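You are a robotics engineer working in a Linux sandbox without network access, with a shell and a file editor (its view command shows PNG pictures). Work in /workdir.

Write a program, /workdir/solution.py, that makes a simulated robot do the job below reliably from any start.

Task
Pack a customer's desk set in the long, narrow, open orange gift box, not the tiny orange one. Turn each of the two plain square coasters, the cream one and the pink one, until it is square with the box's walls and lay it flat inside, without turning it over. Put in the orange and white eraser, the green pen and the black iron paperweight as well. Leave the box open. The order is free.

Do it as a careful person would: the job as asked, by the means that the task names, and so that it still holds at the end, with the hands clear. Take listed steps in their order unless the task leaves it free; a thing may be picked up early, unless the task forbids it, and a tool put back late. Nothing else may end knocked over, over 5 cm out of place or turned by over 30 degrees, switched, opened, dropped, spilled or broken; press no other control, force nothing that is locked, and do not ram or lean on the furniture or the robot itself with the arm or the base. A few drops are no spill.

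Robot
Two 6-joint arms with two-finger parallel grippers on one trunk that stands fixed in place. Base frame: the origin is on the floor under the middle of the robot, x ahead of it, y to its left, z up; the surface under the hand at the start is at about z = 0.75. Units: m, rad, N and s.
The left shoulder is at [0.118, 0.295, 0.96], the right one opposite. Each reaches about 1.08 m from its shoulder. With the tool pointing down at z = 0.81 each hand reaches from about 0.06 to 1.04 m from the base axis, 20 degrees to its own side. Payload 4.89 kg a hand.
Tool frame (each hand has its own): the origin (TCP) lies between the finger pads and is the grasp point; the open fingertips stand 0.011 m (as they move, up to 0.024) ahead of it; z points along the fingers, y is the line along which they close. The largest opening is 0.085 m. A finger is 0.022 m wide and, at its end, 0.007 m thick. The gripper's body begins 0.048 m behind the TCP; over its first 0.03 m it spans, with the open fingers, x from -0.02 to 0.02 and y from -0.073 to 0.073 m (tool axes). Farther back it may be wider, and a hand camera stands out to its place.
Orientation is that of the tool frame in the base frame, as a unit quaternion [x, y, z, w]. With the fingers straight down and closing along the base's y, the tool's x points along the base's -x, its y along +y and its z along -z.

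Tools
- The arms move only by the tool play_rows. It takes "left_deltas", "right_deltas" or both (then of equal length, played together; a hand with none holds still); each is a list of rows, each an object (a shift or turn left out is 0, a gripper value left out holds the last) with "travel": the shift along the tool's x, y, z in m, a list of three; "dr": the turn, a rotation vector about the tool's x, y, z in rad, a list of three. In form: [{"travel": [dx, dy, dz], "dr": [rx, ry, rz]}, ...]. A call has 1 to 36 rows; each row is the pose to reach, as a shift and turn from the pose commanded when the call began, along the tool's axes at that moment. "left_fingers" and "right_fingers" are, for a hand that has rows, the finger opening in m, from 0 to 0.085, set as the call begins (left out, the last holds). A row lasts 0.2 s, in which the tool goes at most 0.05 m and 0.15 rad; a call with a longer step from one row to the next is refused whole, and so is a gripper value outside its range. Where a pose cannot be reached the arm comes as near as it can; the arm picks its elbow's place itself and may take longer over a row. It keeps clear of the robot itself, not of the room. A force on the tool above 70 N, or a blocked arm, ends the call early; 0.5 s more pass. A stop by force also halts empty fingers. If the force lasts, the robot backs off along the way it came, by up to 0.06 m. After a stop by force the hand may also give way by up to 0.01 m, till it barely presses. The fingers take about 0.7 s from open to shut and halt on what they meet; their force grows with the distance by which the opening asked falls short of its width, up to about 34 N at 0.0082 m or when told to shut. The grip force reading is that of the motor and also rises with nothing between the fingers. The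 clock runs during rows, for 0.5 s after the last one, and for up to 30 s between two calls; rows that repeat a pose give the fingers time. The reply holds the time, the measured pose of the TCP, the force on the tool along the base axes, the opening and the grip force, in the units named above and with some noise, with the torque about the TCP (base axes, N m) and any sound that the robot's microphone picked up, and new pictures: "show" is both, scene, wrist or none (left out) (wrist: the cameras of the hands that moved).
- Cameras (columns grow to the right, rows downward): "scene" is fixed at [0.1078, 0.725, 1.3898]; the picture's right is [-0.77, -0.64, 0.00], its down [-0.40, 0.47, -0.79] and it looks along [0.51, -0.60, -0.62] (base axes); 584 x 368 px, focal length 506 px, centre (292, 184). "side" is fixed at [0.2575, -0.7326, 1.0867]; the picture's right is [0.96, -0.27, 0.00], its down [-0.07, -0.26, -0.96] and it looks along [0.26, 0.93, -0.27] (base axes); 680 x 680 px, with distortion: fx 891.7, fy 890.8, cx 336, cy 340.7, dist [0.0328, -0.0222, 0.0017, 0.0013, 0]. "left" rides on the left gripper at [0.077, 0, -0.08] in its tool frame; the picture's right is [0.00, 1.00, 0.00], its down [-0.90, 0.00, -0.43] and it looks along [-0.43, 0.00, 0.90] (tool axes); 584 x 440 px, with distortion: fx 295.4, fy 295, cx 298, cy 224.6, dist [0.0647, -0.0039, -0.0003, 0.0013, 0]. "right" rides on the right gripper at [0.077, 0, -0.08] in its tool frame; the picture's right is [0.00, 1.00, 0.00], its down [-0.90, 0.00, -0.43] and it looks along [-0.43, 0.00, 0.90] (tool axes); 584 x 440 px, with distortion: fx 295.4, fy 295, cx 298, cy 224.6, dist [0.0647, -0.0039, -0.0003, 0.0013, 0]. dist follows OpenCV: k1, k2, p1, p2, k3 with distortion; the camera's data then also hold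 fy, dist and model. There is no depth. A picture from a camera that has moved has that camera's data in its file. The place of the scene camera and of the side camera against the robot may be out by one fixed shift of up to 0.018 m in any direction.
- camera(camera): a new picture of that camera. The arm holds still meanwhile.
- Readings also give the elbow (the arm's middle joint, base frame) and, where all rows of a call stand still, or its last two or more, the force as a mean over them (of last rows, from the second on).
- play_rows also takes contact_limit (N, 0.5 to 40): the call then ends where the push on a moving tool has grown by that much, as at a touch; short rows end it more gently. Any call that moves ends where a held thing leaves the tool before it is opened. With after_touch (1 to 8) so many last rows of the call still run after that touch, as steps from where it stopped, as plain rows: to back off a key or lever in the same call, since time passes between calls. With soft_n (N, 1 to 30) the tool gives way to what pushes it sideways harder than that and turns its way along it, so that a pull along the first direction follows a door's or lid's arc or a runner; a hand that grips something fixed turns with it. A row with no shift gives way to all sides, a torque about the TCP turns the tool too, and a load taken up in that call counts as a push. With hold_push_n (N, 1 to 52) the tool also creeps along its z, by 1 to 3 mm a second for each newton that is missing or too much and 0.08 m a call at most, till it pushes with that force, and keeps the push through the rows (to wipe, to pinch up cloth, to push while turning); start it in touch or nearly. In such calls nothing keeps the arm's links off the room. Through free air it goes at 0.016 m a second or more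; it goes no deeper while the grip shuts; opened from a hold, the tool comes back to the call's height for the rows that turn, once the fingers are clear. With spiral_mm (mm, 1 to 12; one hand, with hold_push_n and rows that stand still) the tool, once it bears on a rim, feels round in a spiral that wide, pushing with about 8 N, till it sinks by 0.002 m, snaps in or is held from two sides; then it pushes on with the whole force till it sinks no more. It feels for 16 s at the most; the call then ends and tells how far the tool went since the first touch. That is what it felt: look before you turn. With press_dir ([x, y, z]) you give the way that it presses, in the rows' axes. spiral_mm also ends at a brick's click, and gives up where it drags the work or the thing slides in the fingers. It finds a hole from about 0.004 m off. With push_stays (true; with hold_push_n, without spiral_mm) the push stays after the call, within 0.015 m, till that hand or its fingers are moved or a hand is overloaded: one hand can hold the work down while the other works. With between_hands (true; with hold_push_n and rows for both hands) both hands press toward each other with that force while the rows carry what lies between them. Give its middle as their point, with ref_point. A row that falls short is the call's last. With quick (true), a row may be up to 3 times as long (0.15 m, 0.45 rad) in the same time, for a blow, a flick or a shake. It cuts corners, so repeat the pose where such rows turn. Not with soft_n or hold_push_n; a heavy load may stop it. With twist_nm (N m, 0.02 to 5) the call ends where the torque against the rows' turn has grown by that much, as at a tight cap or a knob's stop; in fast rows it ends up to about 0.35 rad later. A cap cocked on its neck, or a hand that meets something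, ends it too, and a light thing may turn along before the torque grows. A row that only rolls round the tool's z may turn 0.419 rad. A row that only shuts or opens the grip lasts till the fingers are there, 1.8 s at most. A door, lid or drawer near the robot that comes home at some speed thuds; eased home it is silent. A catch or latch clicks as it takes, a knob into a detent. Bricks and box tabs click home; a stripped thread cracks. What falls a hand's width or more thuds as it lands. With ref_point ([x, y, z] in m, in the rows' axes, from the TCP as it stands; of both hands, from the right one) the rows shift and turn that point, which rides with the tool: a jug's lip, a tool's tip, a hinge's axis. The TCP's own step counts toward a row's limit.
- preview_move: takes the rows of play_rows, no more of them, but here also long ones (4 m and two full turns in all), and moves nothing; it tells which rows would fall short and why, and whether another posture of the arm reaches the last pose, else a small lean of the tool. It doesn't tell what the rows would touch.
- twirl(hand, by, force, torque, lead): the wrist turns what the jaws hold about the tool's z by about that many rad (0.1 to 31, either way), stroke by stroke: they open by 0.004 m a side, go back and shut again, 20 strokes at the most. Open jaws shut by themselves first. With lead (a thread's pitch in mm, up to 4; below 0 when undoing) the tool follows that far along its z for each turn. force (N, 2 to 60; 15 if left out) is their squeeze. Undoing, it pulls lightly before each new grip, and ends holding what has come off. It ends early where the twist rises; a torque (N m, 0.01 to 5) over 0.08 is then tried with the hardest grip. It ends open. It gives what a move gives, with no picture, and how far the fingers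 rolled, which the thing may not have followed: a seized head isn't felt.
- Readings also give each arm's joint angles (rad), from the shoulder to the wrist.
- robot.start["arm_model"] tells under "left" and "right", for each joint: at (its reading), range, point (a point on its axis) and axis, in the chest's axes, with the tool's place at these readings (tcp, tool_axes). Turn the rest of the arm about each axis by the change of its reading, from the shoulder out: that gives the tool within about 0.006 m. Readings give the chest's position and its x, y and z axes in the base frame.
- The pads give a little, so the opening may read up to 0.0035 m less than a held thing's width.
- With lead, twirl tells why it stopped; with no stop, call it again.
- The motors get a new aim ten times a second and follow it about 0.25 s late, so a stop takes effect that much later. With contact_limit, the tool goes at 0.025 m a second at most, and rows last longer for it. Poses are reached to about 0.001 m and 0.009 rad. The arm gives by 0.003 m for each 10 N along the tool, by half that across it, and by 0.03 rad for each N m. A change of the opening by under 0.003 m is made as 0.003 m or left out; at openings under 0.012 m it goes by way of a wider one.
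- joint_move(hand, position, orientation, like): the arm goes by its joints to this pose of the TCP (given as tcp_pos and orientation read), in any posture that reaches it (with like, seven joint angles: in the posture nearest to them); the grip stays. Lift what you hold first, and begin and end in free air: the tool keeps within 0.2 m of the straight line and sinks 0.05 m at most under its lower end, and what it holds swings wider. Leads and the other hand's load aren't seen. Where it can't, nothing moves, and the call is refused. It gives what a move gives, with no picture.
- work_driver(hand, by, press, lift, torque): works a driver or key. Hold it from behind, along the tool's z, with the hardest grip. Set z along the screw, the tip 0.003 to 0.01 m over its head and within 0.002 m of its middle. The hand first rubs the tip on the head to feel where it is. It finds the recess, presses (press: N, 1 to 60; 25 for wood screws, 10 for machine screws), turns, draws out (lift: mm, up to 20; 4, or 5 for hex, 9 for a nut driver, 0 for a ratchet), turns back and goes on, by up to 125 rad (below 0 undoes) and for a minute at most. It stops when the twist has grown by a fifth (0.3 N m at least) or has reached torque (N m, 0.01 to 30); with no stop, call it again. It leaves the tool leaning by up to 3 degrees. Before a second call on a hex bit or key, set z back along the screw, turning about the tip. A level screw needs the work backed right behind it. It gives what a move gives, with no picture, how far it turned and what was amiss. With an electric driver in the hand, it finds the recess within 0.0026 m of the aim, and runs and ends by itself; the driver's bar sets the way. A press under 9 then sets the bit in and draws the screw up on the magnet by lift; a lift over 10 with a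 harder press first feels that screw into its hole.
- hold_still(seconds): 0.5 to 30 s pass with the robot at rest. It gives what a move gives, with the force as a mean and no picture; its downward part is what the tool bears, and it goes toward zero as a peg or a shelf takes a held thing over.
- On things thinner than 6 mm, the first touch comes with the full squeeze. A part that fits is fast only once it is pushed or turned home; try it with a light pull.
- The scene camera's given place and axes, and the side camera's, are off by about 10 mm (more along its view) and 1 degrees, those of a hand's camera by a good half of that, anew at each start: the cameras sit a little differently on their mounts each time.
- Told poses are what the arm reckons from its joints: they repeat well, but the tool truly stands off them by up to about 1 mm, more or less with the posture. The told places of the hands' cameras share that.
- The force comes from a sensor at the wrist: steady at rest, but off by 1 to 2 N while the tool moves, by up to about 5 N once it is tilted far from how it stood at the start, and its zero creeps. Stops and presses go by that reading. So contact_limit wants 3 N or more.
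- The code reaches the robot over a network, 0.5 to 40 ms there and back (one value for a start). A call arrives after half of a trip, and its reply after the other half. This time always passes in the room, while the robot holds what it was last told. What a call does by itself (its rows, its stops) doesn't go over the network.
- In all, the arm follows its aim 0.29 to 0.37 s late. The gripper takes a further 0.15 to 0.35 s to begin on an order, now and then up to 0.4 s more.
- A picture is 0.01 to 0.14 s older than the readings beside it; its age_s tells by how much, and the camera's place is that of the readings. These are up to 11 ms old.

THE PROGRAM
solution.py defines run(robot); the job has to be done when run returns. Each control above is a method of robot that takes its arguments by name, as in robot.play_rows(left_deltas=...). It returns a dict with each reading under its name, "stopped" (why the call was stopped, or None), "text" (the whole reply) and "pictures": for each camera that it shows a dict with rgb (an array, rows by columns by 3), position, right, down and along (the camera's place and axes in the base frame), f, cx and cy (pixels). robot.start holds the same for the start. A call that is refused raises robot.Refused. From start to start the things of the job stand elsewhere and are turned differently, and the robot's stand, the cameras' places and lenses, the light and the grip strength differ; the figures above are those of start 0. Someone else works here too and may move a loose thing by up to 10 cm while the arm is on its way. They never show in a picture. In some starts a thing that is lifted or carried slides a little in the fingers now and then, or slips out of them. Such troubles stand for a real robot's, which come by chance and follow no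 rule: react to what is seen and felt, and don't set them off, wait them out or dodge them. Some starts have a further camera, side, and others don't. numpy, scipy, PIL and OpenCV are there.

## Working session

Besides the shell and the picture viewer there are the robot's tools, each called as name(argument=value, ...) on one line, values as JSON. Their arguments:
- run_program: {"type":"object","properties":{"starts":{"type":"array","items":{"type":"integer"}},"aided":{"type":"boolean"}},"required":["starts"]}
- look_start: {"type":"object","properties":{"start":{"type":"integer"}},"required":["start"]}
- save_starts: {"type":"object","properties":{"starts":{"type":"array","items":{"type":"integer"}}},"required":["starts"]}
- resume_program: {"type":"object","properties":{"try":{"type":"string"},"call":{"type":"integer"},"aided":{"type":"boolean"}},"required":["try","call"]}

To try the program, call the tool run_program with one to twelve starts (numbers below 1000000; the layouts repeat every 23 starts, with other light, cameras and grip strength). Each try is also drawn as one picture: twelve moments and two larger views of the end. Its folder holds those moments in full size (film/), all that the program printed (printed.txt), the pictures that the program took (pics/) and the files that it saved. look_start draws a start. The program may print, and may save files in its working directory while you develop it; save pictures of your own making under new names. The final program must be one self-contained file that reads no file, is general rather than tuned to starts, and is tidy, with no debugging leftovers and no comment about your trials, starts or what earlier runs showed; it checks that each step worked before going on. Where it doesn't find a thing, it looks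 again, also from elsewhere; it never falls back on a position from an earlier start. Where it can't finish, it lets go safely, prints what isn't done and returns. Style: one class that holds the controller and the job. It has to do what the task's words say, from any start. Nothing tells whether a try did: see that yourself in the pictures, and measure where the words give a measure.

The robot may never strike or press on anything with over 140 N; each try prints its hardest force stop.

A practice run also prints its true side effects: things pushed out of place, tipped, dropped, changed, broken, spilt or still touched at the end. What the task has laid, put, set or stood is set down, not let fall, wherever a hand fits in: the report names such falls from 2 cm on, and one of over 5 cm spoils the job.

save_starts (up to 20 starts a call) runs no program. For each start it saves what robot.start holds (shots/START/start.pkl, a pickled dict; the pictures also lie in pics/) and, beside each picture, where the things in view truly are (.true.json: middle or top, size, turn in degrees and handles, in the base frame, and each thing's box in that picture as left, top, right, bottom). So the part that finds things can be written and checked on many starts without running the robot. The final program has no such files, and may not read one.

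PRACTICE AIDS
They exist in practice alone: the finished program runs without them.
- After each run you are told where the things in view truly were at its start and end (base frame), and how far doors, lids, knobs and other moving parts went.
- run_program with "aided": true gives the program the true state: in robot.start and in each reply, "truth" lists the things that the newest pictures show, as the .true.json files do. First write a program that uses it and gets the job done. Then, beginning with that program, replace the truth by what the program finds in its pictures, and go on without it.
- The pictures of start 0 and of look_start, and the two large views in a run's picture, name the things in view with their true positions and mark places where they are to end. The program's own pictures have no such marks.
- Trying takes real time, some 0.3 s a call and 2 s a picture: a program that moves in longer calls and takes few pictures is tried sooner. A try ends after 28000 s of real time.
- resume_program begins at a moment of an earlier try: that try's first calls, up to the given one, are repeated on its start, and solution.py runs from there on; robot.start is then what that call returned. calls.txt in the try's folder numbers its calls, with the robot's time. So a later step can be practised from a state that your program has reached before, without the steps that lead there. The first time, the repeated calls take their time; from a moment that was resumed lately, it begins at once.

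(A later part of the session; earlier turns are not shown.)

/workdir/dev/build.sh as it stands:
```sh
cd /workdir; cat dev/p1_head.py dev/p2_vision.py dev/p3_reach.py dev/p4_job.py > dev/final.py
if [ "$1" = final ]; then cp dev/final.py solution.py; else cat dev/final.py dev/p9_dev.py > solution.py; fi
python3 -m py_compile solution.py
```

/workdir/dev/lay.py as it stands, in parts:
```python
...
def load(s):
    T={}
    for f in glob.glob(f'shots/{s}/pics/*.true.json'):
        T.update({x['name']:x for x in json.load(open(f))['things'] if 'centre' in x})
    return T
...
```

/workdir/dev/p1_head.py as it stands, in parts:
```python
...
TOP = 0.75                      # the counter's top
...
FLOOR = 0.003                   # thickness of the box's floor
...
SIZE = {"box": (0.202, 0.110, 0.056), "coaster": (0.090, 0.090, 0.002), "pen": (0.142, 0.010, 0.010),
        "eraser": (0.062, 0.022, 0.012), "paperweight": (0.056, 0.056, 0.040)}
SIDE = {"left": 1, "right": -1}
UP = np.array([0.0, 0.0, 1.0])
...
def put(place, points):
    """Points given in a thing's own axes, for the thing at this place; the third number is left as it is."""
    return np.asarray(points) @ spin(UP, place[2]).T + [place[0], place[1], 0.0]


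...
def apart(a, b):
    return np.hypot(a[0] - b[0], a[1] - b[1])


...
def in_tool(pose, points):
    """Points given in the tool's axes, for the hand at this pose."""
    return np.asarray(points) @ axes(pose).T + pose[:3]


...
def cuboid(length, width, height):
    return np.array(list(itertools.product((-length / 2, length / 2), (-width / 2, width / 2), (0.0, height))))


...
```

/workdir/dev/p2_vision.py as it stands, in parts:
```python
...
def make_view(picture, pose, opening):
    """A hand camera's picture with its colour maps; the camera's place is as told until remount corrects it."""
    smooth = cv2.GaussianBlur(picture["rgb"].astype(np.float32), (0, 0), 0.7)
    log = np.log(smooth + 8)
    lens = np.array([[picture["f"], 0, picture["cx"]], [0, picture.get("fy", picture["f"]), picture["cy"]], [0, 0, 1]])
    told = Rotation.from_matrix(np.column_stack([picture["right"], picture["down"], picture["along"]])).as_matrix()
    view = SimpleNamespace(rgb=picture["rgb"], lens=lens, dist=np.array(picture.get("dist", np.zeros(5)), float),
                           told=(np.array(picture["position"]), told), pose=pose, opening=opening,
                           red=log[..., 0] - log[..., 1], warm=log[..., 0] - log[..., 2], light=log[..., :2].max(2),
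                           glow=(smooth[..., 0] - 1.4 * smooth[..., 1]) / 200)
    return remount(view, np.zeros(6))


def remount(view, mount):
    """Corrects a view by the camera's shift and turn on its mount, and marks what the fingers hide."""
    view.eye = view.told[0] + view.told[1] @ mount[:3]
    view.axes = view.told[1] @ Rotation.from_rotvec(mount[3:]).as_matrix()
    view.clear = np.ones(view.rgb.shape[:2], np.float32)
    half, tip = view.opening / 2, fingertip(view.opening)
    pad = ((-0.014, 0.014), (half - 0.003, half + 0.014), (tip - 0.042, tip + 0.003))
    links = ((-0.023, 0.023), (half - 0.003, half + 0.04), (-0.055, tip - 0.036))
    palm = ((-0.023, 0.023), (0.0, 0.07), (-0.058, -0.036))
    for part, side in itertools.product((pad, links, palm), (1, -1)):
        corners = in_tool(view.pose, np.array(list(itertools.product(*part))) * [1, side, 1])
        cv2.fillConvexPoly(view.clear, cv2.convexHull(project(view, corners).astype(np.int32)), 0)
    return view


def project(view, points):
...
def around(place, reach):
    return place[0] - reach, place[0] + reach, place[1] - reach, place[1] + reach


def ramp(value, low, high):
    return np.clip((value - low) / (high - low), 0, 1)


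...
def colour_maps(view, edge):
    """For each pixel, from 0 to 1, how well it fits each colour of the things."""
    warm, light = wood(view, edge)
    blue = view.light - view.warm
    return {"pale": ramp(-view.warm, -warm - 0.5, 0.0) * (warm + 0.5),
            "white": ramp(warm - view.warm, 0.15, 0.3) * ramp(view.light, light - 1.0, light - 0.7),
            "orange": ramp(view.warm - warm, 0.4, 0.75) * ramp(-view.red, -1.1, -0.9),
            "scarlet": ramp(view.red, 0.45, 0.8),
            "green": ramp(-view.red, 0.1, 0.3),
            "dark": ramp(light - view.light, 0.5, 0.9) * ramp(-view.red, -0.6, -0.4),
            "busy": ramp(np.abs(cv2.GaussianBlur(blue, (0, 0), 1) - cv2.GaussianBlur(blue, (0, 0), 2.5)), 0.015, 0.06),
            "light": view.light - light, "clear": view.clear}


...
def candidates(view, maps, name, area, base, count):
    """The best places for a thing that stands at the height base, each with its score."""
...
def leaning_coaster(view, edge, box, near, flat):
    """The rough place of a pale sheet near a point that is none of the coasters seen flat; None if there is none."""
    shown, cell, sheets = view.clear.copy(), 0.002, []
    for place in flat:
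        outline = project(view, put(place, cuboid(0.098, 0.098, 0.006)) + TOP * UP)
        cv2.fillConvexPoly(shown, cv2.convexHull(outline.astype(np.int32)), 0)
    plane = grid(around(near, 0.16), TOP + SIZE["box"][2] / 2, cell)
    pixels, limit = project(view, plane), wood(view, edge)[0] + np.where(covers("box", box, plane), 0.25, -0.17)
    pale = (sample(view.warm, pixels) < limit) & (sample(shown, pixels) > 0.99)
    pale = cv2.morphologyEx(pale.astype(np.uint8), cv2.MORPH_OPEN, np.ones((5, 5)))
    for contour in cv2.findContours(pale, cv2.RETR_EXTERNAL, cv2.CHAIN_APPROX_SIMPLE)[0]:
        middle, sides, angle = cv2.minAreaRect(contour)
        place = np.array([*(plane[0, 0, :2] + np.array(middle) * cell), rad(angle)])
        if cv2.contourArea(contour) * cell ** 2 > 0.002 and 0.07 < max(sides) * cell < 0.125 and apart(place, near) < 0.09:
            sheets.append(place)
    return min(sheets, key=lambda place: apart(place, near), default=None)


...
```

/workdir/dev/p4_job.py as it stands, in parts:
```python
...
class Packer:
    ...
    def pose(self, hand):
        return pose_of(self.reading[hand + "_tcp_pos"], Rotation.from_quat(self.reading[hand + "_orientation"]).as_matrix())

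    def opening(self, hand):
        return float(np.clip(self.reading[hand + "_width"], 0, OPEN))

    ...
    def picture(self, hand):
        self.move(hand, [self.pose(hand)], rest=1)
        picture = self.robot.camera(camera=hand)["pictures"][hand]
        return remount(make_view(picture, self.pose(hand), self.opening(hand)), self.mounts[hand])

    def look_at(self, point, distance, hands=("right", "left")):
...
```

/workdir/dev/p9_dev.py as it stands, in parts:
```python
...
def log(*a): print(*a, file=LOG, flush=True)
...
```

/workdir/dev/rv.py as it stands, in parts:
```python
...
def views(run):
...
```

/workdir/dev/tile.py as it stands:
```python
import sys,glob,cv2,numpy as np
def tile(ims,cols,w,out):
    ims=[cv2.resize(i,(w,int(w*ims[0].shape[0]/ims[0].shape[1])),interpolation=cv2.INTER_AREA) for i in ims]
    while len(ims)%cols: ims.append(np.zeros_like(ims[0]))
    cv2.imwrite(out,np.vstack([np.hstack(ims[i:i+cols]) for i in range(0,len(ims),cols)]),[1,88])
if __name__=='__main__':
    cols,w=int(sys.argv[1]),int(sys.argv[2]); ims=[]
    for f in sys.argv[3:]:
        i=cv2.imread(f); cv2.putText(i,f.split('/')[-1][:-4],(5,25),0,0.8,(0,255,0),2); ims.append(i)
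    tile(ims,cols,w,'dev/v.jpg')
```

```bash
cd /workdir; sed -n 330,680p dev/p4_job.py
```

```text
            sight = middle - in_tool(pose, (0.077, 0.0, -0.08))
            return min(abs(sight @ axes(held)[:, 1]) / np.linalg.norm(sight), 0.65)

        poses = [aimed(middle - 0.02 * UP, distance, 0.0, rad(lean), rad(tilt))
                 for lean, distance, tilt in itertools.product((0, -20, 15, -35), (0.24, 0.3), (-30, -45))]
        poses = [pose for pose in poses if self.gap("left", pose, OPEN, self.surroundings()) > 0.025]
        for pose in sorted(poses, key=facing, reverse=True)[:3]:
            self.travel("left", pose, opening=OPEN, alone=False)
            view = self.picture("left")
            place, share = fit_outline(view, -view.warm, cuboid(*SIZE["coaster"]) - 0.001 * UP, self.load.place,
                                       lambda at, points: in_hand(held, at, points), (0.02, 0.012, 0.006, 0.003, 0.003), 0.06)
            boxes = self.see(view, "box", around(self.box, 0.25), 0.3)
            if share > 0.55 and (boxes or self.box_stays(view)):
                self.note_coaster(place)
                self.note_box(boxes[0] if boxes else self.box)
                return
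        raise RuntimeError("the coaster is not seen in the hand over the box")

    def hover_pose(self):
        """The right hand's pose that holds the coaster over the box, as near its middle as there is room."""
        poses = [self.laying_pose(put(self.box, (x, 0.0, TOP + 0.072)), self.box[2]) for x in (0.04, 0.065, 0.09)]
        return next((pose for pose in poses if self.gap("right", pose, 0.0, self.surroundings()) > 0.002), poses[-1])

    def stand_coaster(self):
        """Stands the held coaster on its far edge near the box's far end; gives the middle of that edge."""
        for _ in range(4):
            hover = self.hover_pose()
            self.travel("right", hover, alone=False)
            self.watch_coaster()
            aligned = self.hover_pose()
            if apart(hover, aligned) < 0.03:
                far = put(self.box, (0.09, 0.0, TOP + FLOOR + 0.001 + self.coasters * SIZE["coaster"][2]))
                self.move("right", [aligned], step=0.01)
                goal = self.laying_pose(far, self.box[2])
                if self.play("right", [shifted(goal, 0.012 * UP)], step=0.01, contact_limit=5):
                    self.play("right", [shifted(goal, -0.005 * UP)], step=0.002, contact_limit=3)
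                    if self.box_stays(self.picture("left")):
                        return far
                self.move("right", [aligned], step=0.015)
        raise RuntimeError("the coaster does not go into the box")

    def lay_coaster(self, far, yaw):
        """Opens the hand round a coaster that stands on its far edge, and lets it down on the lower finger."""
        depth = fingertip(0.0) + 0.044 - self.load.place[0]
        self.fingers("right", 0.03)
        self.load = None
        aside = own((*far[:2], yaw), self.pose("right")[:3])[1] * level(yaw + np.pi / 2)
        arc = [under_coaster(far + aside, yaw, rad(35 - 29 * share), rad(45 + 25 * share), depth + (0.004 - depth) * share, 0.03)
               for share in np.linspace(0, 1, 10)[1:]]
        self.play("right", arc, contact_limit=5)
        self.play("right", [shifted(self.pose("right"), -0.012 * level(yaw))], contact_limit=5)
        self.rise("right", 0.08, contact_limit=8)

    def flatten_coaster(self, place):
        """Presses on a coaster that leans on the box and draws it off the wall; inside, it turns it square as well."""
        x, y, yaw = relative(self.box, place)
        if self.in_box(place):
            way, askew = np.array([-np.sign(x), 0.0, 0.0]), wrap(yaw, np.pi / 2)
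            x, y = np.clip(x, -0.06, 0.06), np.clip(0.1 * askew * way[0], -0.022, 0.022)
        else:
            at_end = abs(x) - SIZE["box"][0] / 2 > abs(y) - SIZE["box"][1] / 2
            way, askew = np.sign([x * at_end, y * (not at_end), 0.0]), 0.0
        poses = [np.array([*put(self.box, (x, y, TOP + 0.006 + fingertip(0.0))), wrap(self.box[2] + turn, np.pi), 0, 0])
                 for turn in (0, np.pi / 2)]
        pose = max(poses, key=lambda pose: self.gap("right", pose, 0.0, self.surroundings()))
        self.travel("right", shifted(pose, 0.07 * UP), opening=0.0)
        self.play("right", [shifted(pose, -0.004 * UP)], step=0.002, contact_limit=12)
        stroke = np.array([*put((0, 0, self.box[2]), 0.035 * way), -np.clip(askew, -0.2, 0.2), 0, 0])
        self.play("right", [self.pose("right") + stroke], step=0.003, hold_push_n=3)
        self.rise("right", 0.07)

    def coaster_went_in(self):
        """Whether the coaster that last left the hand lies flat in the box; one that leans on it is laid flat first."""
        near = self.lost.get("coaster")
        if near is None or not covers("box", self.box, near, 0.07):
            return False
        for _ in range(4):
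            view = self.look_in_box()
            inside = [place for place in self.see(view, "coaster", around(self.box, 0.17), 0.35, TOP + FLOOR)
                      if abs(wrap(place[2] - self.box[2], np.pi / 2)) < rad(10)]
            beside = self.see(view, "coaster", around(near, 0.2))
            leaning = leaning_coaster(view, self.front[0], self.box, near, inside + beside)
            if leaning is None:
                break
            self.flatten_coaster(leaning)
            near = self.lost["coaster"] = leaning
        if not inside or any(apart(place, near) < 0.1 for place in beside):
            return False
        del self.lost["coaster"]
        self.coasters += 1
        return True

    def pack_coaster(self):
        """Lays a coaster flat in the box's far half."""
        if self.coaster_went_in():
            return
        self.look_in_box()
        self.scoop(self.bring_to_edge())
        far = self.stand_coaster()
        self.lost["coaster"] = far - 0.045 * level(self.box[2])
        self.lay_coaster(far, self.box[2])
        if not self.coaster_went_in():
            raise RuntimeError("the coaster is not seen flat in the box")

    # ------------------------------------------------------------ the solid things

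    def picking_gap(self, hand, grip, width, blocks):
        """How far the hand keeps from the blocks on its way down to a grip."""
        return min(self.gap(hand, backed(grip, distance), opening, blocks)
                   for distance, opening in ((0.1, OPEN), (0.04, width + 0.018), (0.0, width + 0.018)))

    def free_grips(self, name, place):
        """The ways to pick a thing up at a place, as (hand, pose, width, clearance)."""
        blocks = self.surroundings(without=name)
        ways = [(hand, grip, width, self.picking_gap(hand, grip, width, blocks))
                for hand in SIDE for grip, width in grips(name, place, self.ground(place))]
        return [way for way in ways if way[3] > 0.003]

    def plan_transfer(self, name, spot, base, room=None):
        """The hand, grip and turn that best take a thing to a spot on this base; None if there is none."""
        place, blocks, plans = self.loose[name], self.surroundings(without=name), []
        turns = rad(np.arange(0, 360, 30 if name == "paperweight" else 180))
        for (hand, grip, width, picking), turn in itertools.product(self.free_grips(name, place), turns):
            plan = SimpleNamespace(hand=hand, grip=grip, width=width, place=place, ground=self.ground(place), turn=turn)
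            goal = self.setting_pose(plan, spot, base)
            if abs(goal[3]) < MAX_HEADING:
                free = min(picking, *(self.gap(hand, shifted(goal, up * UP), width + 0.007, blocks) for up in (0, 0.02, 0.07)))
                effort = (0.006 * abs(grip[4]) + 0.0005 * (abs(grip[3]) + abs(goal[3])) + 0.1 * width
                          + 0.2 * apart(in_tool(grip, (0, 0, fingertip(width) - 0.005)), place))
                if room and name != "paperweight":
                    tips = [[(x, y * (width / 2 + 0.014), 0.02) for x in (-0.011, 0, 0.011) for y in (1, -1)]]
                    effort += np.clip(0.002 - room(in_tool(grip, tips)).min(), 0, 0.004) * 4
                plans += [(min(free, 0.009) - effort, plan)] if free > 0.003 else []
        return max(plans, key=lambda item: item[0])[1] if plans else None

    @staticmethod
    def setting_pose(plan, spot, base):
        return shifted(carried(plan.grip, plan.place, spot + [0, 0, plan.turn]), (base - plan.ground) * UP)

    def plan_closely(self, name, spot, base):
        """Plans a transfer by a close look at the thing; None if no one hand does it."""
        for _ in range(5):
            plan = self.plan_transfer(name, spot, base)
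            if plan is None:
                return None
            self.travel(plan.hand, backed(plan.grip, 0.1), opening=OPEN)
            view = self.picture(plan.hand)
            found = self.see(view, name, around(plan.place, 0.2), 0.25, plan.ground)
            self.loose[name] = found[0] if found else self.search(name, plan.place)
            if found and apart(found[0], plan.place) < 0.02:
                return self.plan_transfer(name, spot, base, free_room(view, self.front, around(found[0], 0.1), name, found[0]))
        raise RuntimeError(f"the {name} does not stay where it is seen")

    def pick(self, name, plan):
        hand, width = plan.hand, plan.width
        self.lost[name] = self.loose.pop(name)
        if np.abs(backed(plan.grip, 0.1) - self.pose(hand)).max() > 0.05:
            self.travel(hand, backed(plan.grip, 0.1), opening=OPEN)
        self.move(hand, [backed(plan.grip, 0.04)], step=0.01, opening=width + 0.018)
        if self.lower(hand, plan.grip, 0.009, 0.0):
            self.rise(hand, 0.001)
        self.fingers(hand, 0.0)
        if not 0.4 * width < self.opening(hand) < width + 0.005:
            raise RuntimeError(f"the fingers missed the {name}")
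        points = (put(plan.place, ribs(name)) + plan.ground * UP - self.pose(hand)[:3]) @ axes(plan.grip)
        self.load = SimpleNamespace(hand=hand, name=name, width=self.opening(hand), points=points, origin=plan.grip)
        self.move(hand, [backed(plan.grip, 0.05)], step=0.012)

    def set_down(self, goal):
        """Lowers the load until it stands, lets go and draws the hand out."""
        hand = self.load.hand
        self.touch_down(hand, goal, 0.02, 0.012)
        self.rise(hand, 0.001, opening=self.load.width + 0.008, rest=4)
        self.lost[self.load.name], self.load = goal[:3], None
        self.rise(hand, 0.07, contact_limit=8)

    def set_aside(self, name, keep_off=()):
        """Moves a thing to a bare spot that both arms reach, off the coasters' way to the edge."""
        wish = put(self.front, (0.11, own(self.front, self.box)[1] + 0.3, 0.0))
        room = free_room(self.look_at(wish, 0.34), self.front, around(wish, 0.35))
        spots = put(self.front, grid((0.08, 0.32, wish[1] - 0.2, wish[1] + 0.35), 0.0, 0.01))
        spots = np.vstack([spots[room(spots) > 0.04] + [0, 0, yaw] for yaw in rad([0, 90])])
        for coaster in keep_off:
            spots = spots[(np.abs(spots[:, 1] - coaster[1]) > 0.13) | (spots[:, 0] > coaster[0] + 0.13)]
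        spots = [spot for spot in spots if room(put(spot, ribs(name))[None]).min() > 0.02]
        for spot in sorted(spots, key=lambda spot: apart(spot, wish))[:110:11]:
            if plan := self.plan_closely(name, spot, TOP):
                self.pick(name, plan)
                goal = self.setting_pose(plan, spot, TOP)
                self.travel(plan.hand, shifted(goal, 0.04 * UP))
                self.set_down(goal)
                self.loose[name] = spot + [0, 0, plan.turn]
                return
        raise RuntimeError(f"no hand can move the {name} to a bare spot")

    def rake(self, name):
        """Pushes a thing that the fingers can't get round, with their tips, a little way toward where they can."""
        place, blocks = self.loose[name], self.surroundings(without=name)
        for distance, yaw in itertools.product((0.03, 0.06, 0.1), self.front[2] + rad([180, 90, 135, -135, -90, 45])):
            goal = place + distance * level(yaw)
            if own(self.front, goal)[0] < 0.05 or not self.free_grips(name, goal):
                continue
            reach = own((*place[:2], yaw), put(place, ribs(name)))[:, 0].max()
            behind = (*(place - (reach + 0.024) * level(yaw))[:2], wrap(yaw, np.pi))
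            for lean, hand in itertools.product(rad([0, 35, 42]), SIDE):
                start = hand_over(behind, TOP + 0.002, 0.02, lean)
                way = [backed(start, 0.1), backed(start, 0.03), start, shifted(start, 0.04 * level(yaw))]
                if min(self.gap(hand, pose, 0.02, blocks) for pose in way) > 0.003:
                    self.travel(hand, way[0], opening=0.02)
                    self.move(hand, way[1:2], step=0.01, contact_limit=5)
                    self.play(hand, way[2:], contact_limit=6)
                    self.rise(hand, 0.05)
                    self.loose[name] = self.search(name, place)
                    return
        raise RuntimeError(f"no hand gets at the {name}")

    def free_up(self, name):
        """Brings a thing to where there is more room round it."""
        (self.set_aside if self.free_grips(name, self.loose[name]) else self.rake)(name)

    def roll_eraser(self, view):
        """Takes the eraser by its ends and sets it down on its next face; tells whether there was room for that."""
        place, length, blocks = self.loose["eraser"], SIZE["eraser"][0], self.surroundings(without="eraser")
        room = free_room(view, self.front, around(place, 0.1), "eraser", place)
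        if own(self.front, place)[0] < 0.06 or room(put(place, patch((-0.05, 0.05), (-0.025, 0.025)))[None]).min() < 0.002:
            return False
        for hand, side in itertools.product(("right", "left"), (1, -1)):
            over = (*place[:2], wrap(place[2] + side * np.pi / 2))
            grip, goal = (hand_over(over, TOP + 0.003, length, side * lean) for lean in rad([40, -40]))
            if abs(over[2]) < MAX_HEADING and min(self.picking_gap(hand, pose, length, blocks) for pose in (grip, goal)) > 0.003:
                self.pick("eraser", SimpleNamespace(hand=hand, grip=grip, width=length, place=place, ground=TOP))
                self.travel(hand, shifted(goal, 0.03 * UP))
                self.set_down(goal)
                self.loose["eraser"] = place
                return True
        return False

    def right_eraser(self):
        """Rolls an eraser that has landed on its side or its back until its label is on top again."""
        near = self.lost["eraser"]
        for _ in range(8):
            view = self.look_at(near, 0.11)
            found = self.see(view, "eraser", around(near, 0.15), 0.25, self.ground(near))
            place = self.loose["eraser"] = found[0] if found else self.search("eraser", near)
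            if found and apart(place, near) < 0.03:
                if label_contrast(view, place, self.ground(place)) > 0.11:
                    return
                if not self.roll_eraser(view):
                    self.free_up("eraser")
            near = self.loose["eraser"]
        raise RuntimeError("its label does not come to the top")

    def carry_to_box(self, plan, spot, base):
        """Brings the load over its spot in the box, wherever that stands by now; gives the pose to set it down."""
        for _ in range(3):
            goal = self.setting_pose(plan, within(self.box, spot), base)
            self.travel(plan.hand, shifted(goal, 0.07 * UP))
            if self.box_stays(self.picture(plan.hand)):
                return goal
            box, view = self.box, self.look_at(self.box + [0.05, 0, 0], 0.26, [plan.hand])
            for place in self.see(view, "box", around(box, 0.25), 0.3)[:1]:
                self.note_box(place)
                if apart(box, place) < 0.005:
                    goal = self.setting_pose(plan, within(self.box, spot), base)
                    self.travel(plan.hand, shifted(goal, 0.07 * UP))
                    return goal
        raise RuntimeError("the box is not seen under the hand")

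    def check_solids(self):
        """Looks into the box and strikes off what is not seen at its spot."""
        view = self.look_in_box()
        maps = colour_maps(view, self.front[0])
        for name, spot in list(self.packed.items()):
            found = candidates(view, maps, name, around(self.box, 0.17), TOP + FLOOR, 4)
            if not any(apart(place, within(self.box, spot)) < 0.03 for place, _ in found):
                del self.packed[name]

    def pack_solid(self, name):
        """Sets a thing down at its spot in the box, by way of the counter if it takes both arms."""
        spot, base = np.array(SPOT[name][:3]), TOP + FLOOR + SPOT[name][3]
        if name == "eraser" and name in self.lost:
            self.attempt("righting the eraser", self.right_eraser, tries=3)
            self.let_go()
        if name not in self.loose:
            self.loose[name] = self.search(name, self.lost.get(name))
        for _ in range(5):
            if plan := self.plan_closely(name, within(self.box, spot), base):
                self.pick(name, plan)
                self.set_down(self.carry_to_box(plan, spot, base))
                break
            if covers("box", self.box, put(self.loose[name], ribs(name))).all():
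                spot = relative(self.box, self.loose.pop(name))
                break
            self.free_up(name)
        else:
            raise RuntimeError(f"no hand can take the {name} to the box")
        self.packed[name] = spot
        self.check_solids()
        if name not in self.packed:
            raise RuntimeError(f"the {name} is not seen in the box")

    # ------------------------------------------------------------ the whole

    def let_go(self):
        """Puts a held thing back where it was taken, frees the fingers and draws the hands up."""
        if self.load and self.pose(self.load.hand)[2] < TOP + 0.1:
            self.rise(self.load.hand, 0.06, contact_limit=8)
        if self.load and self.load.name == "coaster":
            far, yaw = put(self.load.origin, (0.07, 0.0, TOP + 0.001)), self.load.origin[2]
            self.travel("right", self.laying_pose(far + 0.03 * UP, yaw))
            self.touch_down("right", self.laying_pose(far, yaw), 0.02, 0.02)
            self.lay_coaster(far, yaw)
        elif self.load:
            self.travel(self.load.hand, shifted(self.load.origin, 0.04 * UP))
            self.set_down(self.load.origin)
        for hand in SIDE:
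            if self.pose(hand)[2] < TOP + 0.07:
                self.fingers(hand, min(self.opening(hand) + 0.008, OPEN))
                self.play(hand, [backed(self.pose(hand), 0.03)], step=0.01, contact_limit=5)
                self.rise(hand, 0.05)

    def attempt(self, title, step, *arguments, tries=5):
        """Does a step, after a failure afresh and with empty hands; tells whether it worked."""
        for _ in range(tries):
            try:
                self.let_go()
                step(*arguments)
                return True
            except (RuntimeError, self.robot.Refused) as trouble:
                print(f"{title}: {trouble}")
        return False

    def run(self):
        if self.attempt("looking round", self.survey, tries=2):
            for _ in range(2):
                self.attempt("coaster", self.pack_coaster)
            for name in [*HOLDS] * 2:
                if name not in self.packed:
                    self.attempt(name, self.pack_solid, name, tries=4)
        for hand in SIDE:
            self.attempt("drawing back", self.park, hand, tries=2)
        missing = ["coaster"] * (2 - self.coasters) + [name for name in HOLDS if name not in self.packed]
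        print("Not packed: " + ", ".join(missing) if missing else "The desk set is packed.")


def run(robot):
    Packer(robot).run()
```

```bash
cd /workdir; cat dev/p9_dev.py; cat dev/rv.py; cat dev/t16.py; cat dev/uv.py; cat dev/res2.sh; cat dev/p7_resume.py; cat dev/drop.sh; cat dev/p8_drop.py
```

```text
import pickle, sys, traceback
np.set_printoptions(precision=4, suppress=True, linewidth=200)
LOG = open("log.txt", "w")
TN = {"box": ["small persimmon gift box"], "coaster": ["cream pulp coaster", "pink pulp coaster"], "pen": ["pen"], "eraser": ["eraser"], "paperweight": ["iron paperweight"]}
def log(*a): print(*a, file=LOG, flush=True)
class Spy:
    def __init__(s, r): s.r = r; s.start = r.start; s.Refused = r.Refused; s.n = 0; s.T = {}; s.now = {}
    def __getattr__(s, name):
        def call(**k):
            s.n += 1
            out = getattr(s.r, name)(**k)
            if name == "camera":
                t = out.get("truth") or []
                t = t.get("things", t) if isinstance(t, dict) else t
                s.now = {x["name"]: {"yaw": 0, "tilt": 0, **x} for x in t if "centre" in x}; s.T.update(s.now)
                log("  #%d camera" % s.n, k["camera"], *["%s%s y%d t%d" % (n.split()[0 if "coaster" in n else -1], s.now[n]["centre"], s.now[n]["yaw"], s.now[n]["tilt"]) for v in TN.values() for n in v if n in s.now and s.seen.get(n) != (s.now[n]["centre"], s.now[n]["yaw"], s.now[n]["tilt"])])
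                s.seen.update({n: (t["centre"], t["yaw"], t["tilt"]) for n, t in s.now.items()})
            else:
                h = "left" if "left_deltas" in k else "right"
                p = pose_of(out[h + "_tcp_pos"], Rotation.from_quat(out[h + "_orientation"]).as_matrix())
                log("  #%d %s %s %s t%.0f" % (s.n, sys._getframe(2).f_code.co_name + "<" + sys._getframe(3).f_code.co_name, h[0], len(k.get(h + "_deltas", [])), out["t"]), {a: b for a, b in k.items() if "deltas" not in a} or "", p[:3], np.degrees(p[3:]).round(0), "F", out[h + "_ft_force"], "w", out[h + "_width"], "g", out[h + "_grip_force"], str(out["stopped"] or "").replace("the force on the tool changed by as much as was asked", "TOUCH")[:400], [l for l in out["text"].split("\n") if "sound" in l or "hear" in l] or "")
            return out
        return call
Spy.seen = {}
VIEWS = []
def run(robot):
    spy = Spy(robot); P = Packer(spy); g = globals()
    def traced(name):
        f = getattr(P, name)
        def w(*a, **k):
            log(">", name, *[x for x in a if isinstance(x, (str, int, float, np.ndarray))])
            try: r = f(*a, **k)
            except Exception as e: log("!!", name, repr(e)); raise
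            if name == "picture": VIEWS.append(dict(n=spy.n, hand=a[0], pose=r.pose, opening=r.opening, told=r.told, lens=r.lens, dist=r.dist, truth=spy.now, other=P.pose("left" if a[0] == "right" else "right"), box=P.box))
            elif r is not None and name != "look_in_box": log("<", name, str(r).replace("\n", " ")[:420])
            if name == "watch_coaster": log("   inhand", P.load.place, "box", P.box)
            return r
        setattr(P, name, w)
    for n in ("pack_coaster pack_solid set_aside rake pick set_down slide scoop watch_coaster stand_coaster lay_coaster search plan_slide picture look_in_box box_stays plan_closely coaster_went_in flatten_coaster check_solids roll_eraser right_eraser").split():
        if hasattr(P, n): traced(n)
    f0, s0, c0 = find, settle, calibrate
    def find2(view, edge, name, area, base):
        r = f0(view, edge, name, area, base)
        def e(p):
            t = min((spy.now[n] for n in TN[name] if n in spy.now), key=lambda t: apart(p, t["centre"]), default=None)
            return "" if t is None else "err(%.1f %.1f %.1f)" % (*(1000 * (p[:2] - t["centre"][:2])), wrap(np.degrees(p[2]) - t["yaw"], {"coaster": 90, "paperweight": 1e-3}.get(name, 180)))
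        log("   find", name, *["%s q%.2f %s" % (p, q, e(p)) for p, q in r]); return r
    def cal2(*a):
        r = c0(*a); log("   calibrate", r); return r
    def settle2(*a):
        r = s0(*a)
        if sys._getframe(1).f_code.co_name in ("box_stays", "slide"): log("   settle", a[2], r[0] - a[3], "%.2f" % r[1])
        return r
    k0 = candidates
    def cand2(*a):
        r = k0(*a)
        if sys._getframe(1).f_code.co_name == "check_solids": log("   cand", a[2], *["%s %.2f" % (relative(P.box, p)[:2], q) for p, q in r[:2]])
        return r
    cc0 = coaster_contrast
    def cc2(*a):
        r = cc0(*a); log("   settle coaster %.2f" % r); return r
    lc0 = label_contrast
    def lc2(*a):
        r = lc0(*a); log("   label %.2f" % r); return r
    g.update(label_contrast=lc2, coaster_contrast=cc2, find=find2, calibrate=cal2, settle=settle2, candidates=cand2)
    try: P.run()
    except Exception: log(traceback.format_exc()); print(traceback.format_exc()[-600:])
    pickle.dump((VIEWS, P.mounts, P.front), open("views.pkl", "wb"))
import sys,glob,pickle,os; sys.path.insert(0,'/workdir/dev')
from final import *
from tile import tile
np.set_printoptions(precision=4, suppress=True, linewidth=160)
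def views(run):
    run='/workdir/runs/'+run
    V,M,front=pickle.load(open(run+'/views.pkl','rb'))
    F=[f for f in sorted(glob.glob(run+'/pics/*.png')) if not os.path.basename(f).startswith('000_') and f.endswith(('left.png','right.png'))]
    out={}
    for d,f in zip(V,F):
        def mk(d=d,f=f):
            p,R=d['told']; K=d['lens']
            v=remount(make_view(dict(rgb=cv2.imread(f)[...,::-1].copy(),f=K[0,0],fy=K[1,1],cx=K[0,2],cy=K[1,2],dist=d['dist'],position=p,right=R[:,0],down=R[:,1],along=R[:,2]),d['pose'],d['opening']),M[d['hand']])
            v.d=d; v.front=front; return v
        out[d['n']]=SimpleNamespace(make=mk,file=f,**d)
    return out
if __name__=='__main__':
    ims=[]
    for a in sys.argv[3:]:
        r,ns=a.split(':'); V=views(r)
        for n in ns.split(','):
            i=cv2.imread(V[int(n)].file); cv2.putText(i,f'{r} {n}',(5,20),0,0.6,(0,255,0),2); ims.append(i)
    tile(ims,int(sys.argv[1]),int(sys.argv[2]),'/workdir/dev/v.jpg')
from rv import *
import final; final.DEBUG=False
for run,n in pickle.load(open('inbox.pkl','rb'))[::2]+[('030_start122',195)]:
    v=views(run)[n].make(); m=colour_maps(v,v.front[0]); T=v.d['truth']; o=[]
    for name,k in(('paperweight','iron paperweight'),('pen','pen'),('eraser','eraser')):
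        c=candidates(v,m,name,around(v.d['box'],0.17),TOP+FLOOR,4)
        o.append('%s %s'%(name[:3],' '.join('%.2f%s'%(q,'' if apart(p,T[k]['centre'])<0.03 else 'x') for p,q in c)))
    print(run,*o,sep=' | ')
final.DEBUG=True
for run in ['030_start117','018_start56','018_start57','018_start60','018_start63','030_start119']:
    V=views(run); k=0; seen=set()
    for n,d in V.items():
        t=d.truth.get('iron paperweight')
        if not t or d.opening<0.08 or n<60 and run<'03' and t['tilt']<20: continue
        if run=='030_start117' and n<130 or run=='030_start119' and n<146: continue
        eye=d.told[0]; off=apart(eye,t['centre'])/(eye[2]-TOP)
        key=tuple(eye.round(2))
        if off>0.45 or key in seen: continue
        seen.add(key); v=d.make(); m=colour_maps(v,v.front[0]); base=TOP+FLOOR*covers('box',d.box,t['centre'])
        c=candidates(v,m,'paperweight',around(t['centre'],0.05),base,1)
        print(run,n,t['centre'],t['tilt'],'h%.2f off%.2f'%(eye[2]-TOP,off),'inbox' if base>TOP else '',[round(q,2) for p,q in c])
        if c: settle(v,m,'paperweight',c[0][0],base)
        k+=1
        if k>3: break
import sys,glob,json,os,pickle; sys.path.insert(0,'/workdir/dev')
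from final import *
from tile import tile
np.set_printoptions(precision=4, suppress=True, linewidth=160)
CAM=np.array([[0,1,0],[-0.9,0,-0.43],[-0.43,0,0.9]]).T; CAM=Rotation.from_matrix(CAM).as_matrix()
def raw(f,opening=OPEN):
    j=json.load(open(f[:-3]+'json')); j['rgb']=cv2.imread(f)[...,::-1].copy()
    R=Rotation.from_matrix(np.column_stack([j['right'],j['down'],j['along']])).as_matrix()@CAM.T
    return make_view(j,pose_of(np.array(j['position'])-R@[0.077,0,-0.08],R),opening)
def uviews(run):
    run='/workdir/runs/'+run
    F={int(os.path.basename(f).split('_')[0]):f for f in glob.glob(run+'/pics/*.png') if f.endswith(('left.png','right.png')) and not os.path.basename(f).startswith('000')}
    N=sorted(F); c=run+'/cal.pkl'
    if not os.path.exists(c):
        M={};A=[]
        for h,ns in(('left',N[:6]),('right',N[6:12])):
            vs=[raw(F[n]) for n in ns]; mid=np.mean([p[1] for p in SURVEY[h]]); M[h]=calibrate(vs,(0.38,0.92,mid-.38,mid+.38))[0]; A+=[remount(v,M[h]) for v in vs]
        e=front_edge(A); pickle.dump((M,np.array([e[0],0,-np.arctan(e[1])])),open(c,'wb'))
    M,front=pickle.load(open(c,'rb'))
    def get(n,opening=OPEN,f=None):
        f=f or F[n]; return remount(raw(f,opening),M['left' if 'left' in f else 'right'])
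    return N,get,front
# sh dev/res2.sh RUN boxx,boxy,yawdeg packed,names name x,y
cd /workdir; sh dev/build.sh; cd dev
python3 - "$@" <<'P'
import sys
from uv import *
N,get,front=uviews(sys.argv[1]); M,_=pickle.load(open('/workdir/runs/'+sys.argv[1]+'/cal.pkl','rb'))
b=eval(sys.argv[2])
r='''

def _resume(self):
    self.mounts={h:np.array(v) for h,v in %r.items()}; self.front=np.array(%r); self.note_box(np.array(%r)); wide = (-2, 2)
    self.fixed = [block((0, 0, 0), (-0.15, 0.15), (-0.52, 0.52), (0.7, 0.8)), block(self.front, (DEPTH - 0.005, 1.0), wide, (TOP, 2.0)), block(self.front, (DEPTH - SHELF_OUT - 0.004, 1.0), wide, (TOP + SHELF_UP, 2.0))]
    self.fixed += [block(self.front, (x, 1.0), (-2.0, own(self.front, self.box)[1] + left), (TOP, TOP + height)) for x, left, height in STOCK]
    self.coasters = 2; self.packed = {n: np.array(SPOT[n][:3]) for n in %r if n}; self.lost[%r] = np.array([%s, 0])
    self.survey = lambda: None; self.pack_coaster = lambda: None
    _run0(self)
_run0 = Packer.run
Packer.run = lambda s: _resume(s)
'''%({h:v.tolist() for h,v in M.items()},front.tolist(),[b[0],b[1],float(rad(b[2]))],sys.argv[3].split(','),sys.argv[4],sys.argv[5])
open('/workdir/solution.py','w').write(open('final.py').read()+r+open('p9_dev.py').read())
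P


def _resume(self):
    import pickle
    V, self.mounts, self.front = pickle.load(open("/workdir/runs/" + RUN + "/views.pkl", "rb"))
    self.box = V[-1]["box"]; wide = (-2, 2)
    self.fixed = [block((0, 0, 0), (-0.15, 0.15), (-0.52, 0.52), (0.7, 0.8)), block(self.front, (DEPTH - 0.005, 1.0), wide, (TOP, 2.0)), block(self.front, (DEPTH - SHELF_OUT - 0.004, 1.0), wide, (TOP + SHELF_UP, 2.0))]
    self.fixed += [block(self.front, (x, 1.0), (-2.0, own(self.front, self.box)[1] + left), (TOP, TOP + height)) for x, left, height in STOCK]
    self.lost["coaster"] = np.array(NEAR)
    print(self.coaster_went_in())
Packer.run = lambda s: _resume(s)
cd /workdir; sh dev/build.sh; cat dev/final.py dev/p8_drop.py dev/p9_dev.py > solution.py
sed -i "s/^DROPS = .*/DROPS = dict(zip(('coaster','paperweight','eraser','pen'),($1)))/" solution.py
[ -n "$2" ] && sed -i "s/^Packer.move = _move/Packer.move = _move\n$2/" solution.py
python3 -m py_compile solution.py


DROPS = {"coaster": 1, "paperweight": 0, "eraser": 0, "pen": 0}
_move0 = Packer.move
def _move(self, hand, corners, **o):
    load = self.load
    if load and load.hand == hand and sys._getframe(1).f_code.co_name == "travel" and DROPS[load.name] > 0:
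        rng = np.random.default_rng(int(abs(self.pose(hand)).sum() * 1e6))
        poses = [self.pose(hand)]
        for c in corners: poses += between(poses[-1], c, 0.004, 0.02)
        out = np.array([(np.abs(own(self.box, in_tool(p, load.points.mean(0)))[:2]) - [0.101, 0.055]).max() for p in poses])
        r = {"coaster": 0.04, "pen": 0.04, "eraser": 0.012, "paperweight": 0.025}[load.name]
        ks = np.flatnonzero(np.abs(out) < r)
        if len(ks):
            k = rng.choice(ks); DROPS[load.name] -= 1
            log("DROP", load.name, "out %.3f" % out[k])
            self.load = None
            _move0(self, hand, poses[5:k:6] + [poses[k]], step=0.03)
            _move0(self, hand, [self.pose(hand)], opening=load.width + 0.012, rest=3)
            _move0(self, hand, [self.pose(hand)], opening=0.0)
            self.load = load; self.check_load()
    return _move0(self, hand, corners, **o)
Packer.move = _move
def _short(self):
    self.survey()
    try: self.pack_coaster()
    except RuntimeError as e: print(e)
    self.look_in_box()
    self.look_at(self.box + [0, 0.08, 0], 0.22)
    print({n: (t["centre"], t["yaw"], t["tilt"]) for n, t in self.robot.now.items() if "coaster" in n and covers("box", self.box, t["centre"], 0.08)}, "call", self.robot.n)
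def _solids(self):
    self.survey(); self.coasters = 2
    for name in [*HOLDS] * 2:
        if name not in self.packed: self.attempt(name, self.pack_solid, name, tries=3)
    print(list(self.packed))
```

```bash
cd /workdir/dev; cp p2_vision.py p2_030.py; cp p4_job.py p4_030.py; cp p1_head.py p1_030.py
cat > ed.py <<'E'
def sub(f,a,b,n=1):
    s=open(f).read(); assert s.count(a)==n,(f,a,s.count(a)); open(f,'w').write(s.replace(a,b))
E
python3 - <<'E'
from ed import sub
sub('p2_vision.py','''                           glow=(smooth[..., 0] - 1.4 * smooth[..., 1]) / 200)
''','''                           glow=(smooth[..., 0] - 1.4 * smooth[..., 1]) / 200, tint=0.0)
''')
sub('p2_vision.py','''        corners = in_tool(view.pose, np.array(list(itertools.product(*part))) * [1, side, 1])
        cv2.fillConvexPoly(view.clear, cv2.convexHull(project(view, corners).astype(np.int32)), 0)
    return view
''','''        view.clear *= 1 - silhouette(view, in_tool(view.pose, np.array(list(itertools.product(*part))) * [1, side, 1]))
    return view


def silhouette(view, corners):
    """An image that is one where a convex body shows and zero elsewhere."""
    hull = cv2.convexHull(project(view, corners).astype(np.int32))
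    return cv2.fillConvexPoly(np.zeros(view.rgb.shape[:2], np.float32), hull, 1)
''')
sub('p2_vision.py','''    blue = view.light - view.warm
''','''    blue, green = view.light - view.warm, view.tint - view.red
''')
sub('p2_vision.py','''"green": ramp(-view.red, 0.1, 0.3),''','''"green": ramp(green, 0.1, 0.3),''')
sub('p2_vision.py','''* ramp(-view.red, -0.6, -0.4),''','''* ramp(green, -0.6, -0.4),''')
sub('p2_vision.py','''        outline = project(view, put(place, cuboid(0.098, 0.098, 0.006)) + TOP * UP)
        cv2.fillConvexPoly(shown, cv2.convexHull(outline.astype(np.int32)), 0)
''','''        shown *= 1 - silhouette(view, put(place, cuboid(0.098, 0.098, 0.006)) + TOP * UP)
''')
sub('p1_head.py','''SIDE = {"left"''','''BOX_TINT = 0.22                 # how much the box's walls redden what lies between them, as log(red / green)
SIDE = {"left"''')
sub('p4_job.py','''        return remount(make_view(picture, self.pose(hand), self.opening(hand)), self.mounts[hand])
''','''        view = remount(make_view(picture, self.pose(hand), self.opening(hand)), self.mounts[hand])
        if self.box is not None:
            view.tint = BOX_TINT * silhouette(view, put(self.box, cuboid(*SIZE["box"])) + TOP * UP)
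        return view
''')
sub('rv.py','''            v.d=d; v.front=front''','''            if d['box'] is not None: v.tint=BOX_TINT*silhouette(v,put(d['box'],cuboid(*SIZE['box']))+TOP*UP)
            v.d=d; v.front=front''')
E
sh build.sh; cat > t17.py <<'E'
from rv import *
for run,n in pickle.load(open('inbox.pkl','rb'))[::2]+[('030_start122',195)]:
    v=views(run)[n].make(); m=colour_maps(v,v.front[0]); T=v.d['truth']; o=[]
    for name,k in(('paperweight','iron paperweight'),('pen','pen'),('eraser','eraser')):
        c=candidates(v,m,name,around(v.d['box'],0.17),TOP+FLOOR,4)
        o.append('%s %s'%(name[:3],' '.join('%.2f%s'%(q,'' if apart(p,T[k]['centre'])<0.03 else 'x') for p,q in c)))
    print(run,*o,sep=' | ')
E
python3 t17.py
```

```text
011_start27 | pap 0.87 | pen 0.95 0.50x 0.47x | era 0.72 0.57x 0.45x 0.44x
011_start30 | pap 0.91 | pen 0.88 0.71x | era 0.67 0.52x 0.40x
011_start32 | pap 0.73 0.41x | pen 0.92 0.51x | era 0.59 0.51x 0.50x 0.43x
011_start34 | pap 0.74 | pen 0.87 0.48x | era 0.64 0.57x 0.50x 0.42x
011_start37 | pap 0.69 0.41x | pen 0.87 0.62x 0.51x | era 0.81 0.57x 0.56x 0.53x
015_start26 | pap 0.79 0.53x 0.51x 0.46x | pen 0.80 0.63x | era 0.84
015_start35 | pap 0.84 0.47x | pen 0.86 0.60x | era 0.88 0.42x 0.41x
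016_start35 | pap 0.83 0.52x 0.47x | pen 0.77 0.54x | era 0.83 0.42x 0.42x
016_start40 | pap 0.68 0.46x 0.43x | pen 0.89 0.65x 0.51x | era 0.77 0.45x 0.44x 0.44x
016_start42 | pap 0.72 0.49x | pen 0.88 0.55x 0.50x | era 0.74 0.59x 0.55x 0.47x
016_start44 | pap 0.81 | pen 0.88 0.48x | era 0.68 0.45x 0.45x 0.42x
024_start100 | pap 0.79 0.47x 0.42x | pen 0.85 0.65x | era 0.83 0.41x 0.40x
024_start111 | pap 0.73 0.52x 0.41x | pen 0.85 0.55x 0.52x | era 0.77 0.50x 0.45x 0.44x
030_start113 | pap 0.85 | pen 0.91 0.50x | era 0.70 0.46x 0.43x
030_start115 | pap 0.82 0.50x 0.41x | pen 0.89 0.59x 0.41x | era 0.69 0.61x 0.55x 0.48x
030_start118 | pap 0.70 0.53x 0.52x 0.47x | pen 0.79 0.71x | era 0.88 0.45x 0.40x
030_start120 | pap 0.86 0.51x | pen 0.97 0.64x | era 0.88 0.62x 0.53x 0.47x
030_start122 | pap 0.74 0.53x | pen 0.74 0.60x | era 0.83 0.47x 0.42x 0.41x
030_start122 | pap 0.74 0.53x | pen 0.74 0.60x | era 0.83 0.47x 0.42x 0.41x
```

```bash
cd /workdir; grep -n "label\|> roll\|!!" runs/030_start120/log.txt | cut -c1-200; cat runs/030_start120/printed.txt | head -20
```

```text
281:!! pick RuntimeError('the fingers missed the eraser')
282:!! pack_solid RuntimeError('the fingers missed the eraser')
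299:   label 0.04
300:> roll_eraser
334:   label 0.06
335:> roll_eraser
370:   label 0.07
371:> roll_eraser
406:   label 0.05
407:> roll_eraser
440:   label 0.14
eraser: the fingers missed the eraser
The desk set is packed.
```

```bash
cd /workdir; sed -n 262,445p runs/030_start120/log.txt | grep "camera\|label\|find er" | cut -c1-220
```

```text
  #155 camera right paperweight[0.48, -0.243, 0.773] y89 t0
  #159 camera left
   find eraser [0.5847 0.1529 2.0666] q0.70 err(0.7 -1.1 0.4)
  #170 camera right eraser[0.529, 0.1, 0.756] y115 t0
   find eraser [0.5284 0.1011 2.05  ] q0.33 err(-0.6 1.1 2.5)
  #173 camera right
   find eraser [0.5282 0.1005 2.0296] q0.64 err(-0.8 0.5 1.3) [0.4618 0.1118 1.1057] q0.07 err(-67.2 11.8 -51.7) [0.465  0.0613 1.2843] q0.05 err(-64.0 -38.7 -41.4) [0.4608 0.2058 5.0583] q0.03 err(-68.2 105.8 -5.2)
   label 0.04
  #176 camera right
  #180 camera left
   find eraser [0.5294 0.1001 2.0336] q0.80 err(0.4 0.1 1.5)
  #195 camera right eraser[0.572, 0.058, 0.756] y90 t0
   find eraser [0.5731 0.0576 1.6351] q0.69 err(1.1 -0.4 3.7) [0.464  0.0112 1.1577] q0.06 err(-108.0 -46.8 -23.7)
   label 0.06
  #198 camera right
  #202 camera left
   find eraser [0.5726 0.0563 1.5838] q0.69 err(0.6 -1.7 0.7)
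  #218 camera right eraser[0.632, 0.049, 0.756] y90 t0
   find eraser [0.6332 0.0491 1.6393] q0.68 err(1.2 0.1 3.9)
   label 0.07
  #221 camera right
  #225 camera left
   find eraser [0.6324 0.0475 1.5876] q0.67 err(0.4 -1.5 1.0)
  #241 camera right eraser[0.582, 0.05, 0.756] y90 t0
   find eraser [0.5825 0.0496 1.6261] q0.67 err(0.5 -0.4 3.2)
   label 0.05
  #244 camera right
  #248 camera left
   find eraser [0.5824 0.048  1.592 ] q0.67 err(0.4 -2.0 1.2)
  #262 camera right eraser[0.561, -0.012, 0.756] y-180 t0
   find eraser [ 0.5604 -0.0122  3.1375] q0.78 err(-0.6 -0.2 -0.2) [ 0.468  -0.0188  1.2525] q0.09 err(-93.0 -6.8 71.8)
   label 0.14
```

```bash
cd /workdir; python3 dev/rv.py 3 500 030_start120:159,173,195,218,241,262; sed -n 262,300p runs/030_start120/log.txt | cut -c1-200
```

```text
> picture right
  #154 move<picture r 2 t296  [ 0.5774 -0.252   0.9666] [  0. -10.   0.] F [-0.6, -0.4, -0.1] w 0.0851 g 0.0  
  #155 camera right paperweight[0.48, -0.243, 0.773] y89 t0
   find box [ 0.5386 -0.2524  0.0631] q0.60 err(-0.4 -0.4 -0.4) [ 0.4346 -0.2585  0.0564] q0.19 err(-104.4 -6.5 -0.8) [ 0.6096 -0.2481  0.0633] q0.18 err(70.6 3.9 -0.4) [ 0.5838 -0.2972  1.6413] q0.12
   cand paperweight [-0.0593  0.0138] 0.91 [-0.1103  0.0931] 0.50
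> pack_solid eraser
> plan_closely eraser [ 0.5866 -0.2513  0.831 ] 0.757
  #156 move<travel r 13 t300  [ 0.3989 -0.6498  1.1011] [ 0.  0. -0.] F [-0.8, -0.2, -0.4] w 0.0851 g 0.2  
  #157 move<travel l 17 t304 {'left_fingers': 0.085} [0.5829 0.1552 0.8759] [-62.  -0.  -0.] F [0.6, -0.2, 0.6] w 0.0851 g 0.0  
> picture left
  #158 move<picture l 2 t305  [0.5829 0.1556 0.876 ] [-62.  -0.  -0.] F [0.8, 0.5, 0.5] w 0.0851 g 0.0  
  #159 camera left
   find eraser [0.5847 0.1529 2.0666] q0.70 err(0.7 -1.1 0.4)
< plan_closely namespace(hand='left', grip=array([ 0.5847,  0.1529,  0.7772, -1.075 ,  0.    ,  0.    ]), width=0.022, place=array([0.5847, 0.1529, 2.0666]), ground=np.float64(0.75), turn=np.float64(3
> pick eraser
  #160 move<pick l 6 t308 {'left_fingers': 0.039999999999999994} [0.5845 0.1524 0.817 ] [-62.  -0.   0.] F [0.7, 0.5, 0.7] w 0.04 g 0.1  
  #161 move<lower l 4 t310 {'contact_limit': 5} [0.5854 0.1535 0.7857] [-62.   0.  -0.] F [0.9, 0.5, 0.5] w 0.04 g 0.0  
  #162 lower<pick l 5 t312 {'contact_limit': 3} [0.5845 0.153  0.7775] [-62.  -0.   0.] F [0.8, 0.1, 0.9] w 0.04 g 0.0  
  #163 move<fingers l 1 t313 {'left_fingers': 0.0} [0.5845 0.153  0.7775] [-62.  -0.   0.] F [0.6, 0.3, 0.9] w 0.0 g 32.8  
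!! pick RuntimeError('the fingers missed the eraser')
!! pack_solid RuntimeError('the fingers missed the eraser')
  #164 move<fingers l 1 t314 {'left_fingers': 0.008} [0.5845 0.153  0.7775] [-62.  -0.   0.] F [0.7, 0.3, 1.0] w 0.0081 g 0.1  
  #165 let_go<attempt l 3 t316 {'contact_limit': 5} [0.5844 0.1531 0.8077] [-62.  -0.   0.] F [0.7, 0.5, 0.2] w 0.0081 g 0.1  
  #166 move<rise l 4 t318  [0.5842 0.153  0.8569] [-62.  -0.   0.] F [0.6, 0.3, 0.3] w 0.0081 g 0.0  
> pack_solid eraser
> right_eraser
  #167 move<travel l 18 t322  [0.4003 0.6501 1.1008] [-0.  0.  0.] F [0.6, 0.4, 0.3] w 0.0081 g 0.0  
  #168 move<travel r 20 t327 {'right_fingers': 0.085} [0.6053 0.1529 0.8604] [  0. -10.   0.] F [-0.5, -0.3, 0.0] w 0.0851 g 0.1  
> picture right
  #169 move<picture r 2 t328  [0.6055 0.1526 0.8604] [  0. -10.   0.] F [-0.7, -0.5, 0.1] w 0.0851 g 0.0  
  #170 camera right eraser[0.529, 0.1, 0.756] y115 t0
   find eraser [0.5284 0.1011 2.05  ] q0.33 err(-0.6 1.1 2.5)
  #171 move<travel r 3 t330 {'right_fingers': 0.085} [0.5476 0.1015 0.8587] [  0. -10.   0.] F [-0.4, 0.0, 0.0] w 0.0851 g 0.1  
> picture right
  #172 move<picture r 2 t331  [0.5476 0.1013 0.8584] [  0. -10.   0.] F [-0.4, 0.0, 0.1] w 0.0851 g 0.1  
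  #173 camera right
   find eraser [0.5282 0.1005 2.0296] q0.64 err(-0.8 0.5 1.3) [0.4618 0.1118 1.1057] q0.07 err(-67.2 11.8 -51.7) [0.465  0.0613 1.2843] q0.05 err(-64.0 -38.7 -41.4) [0.4608 0.2058 5.0583] q0.03 err(-6
   label 0.04
> roll_eraser
```

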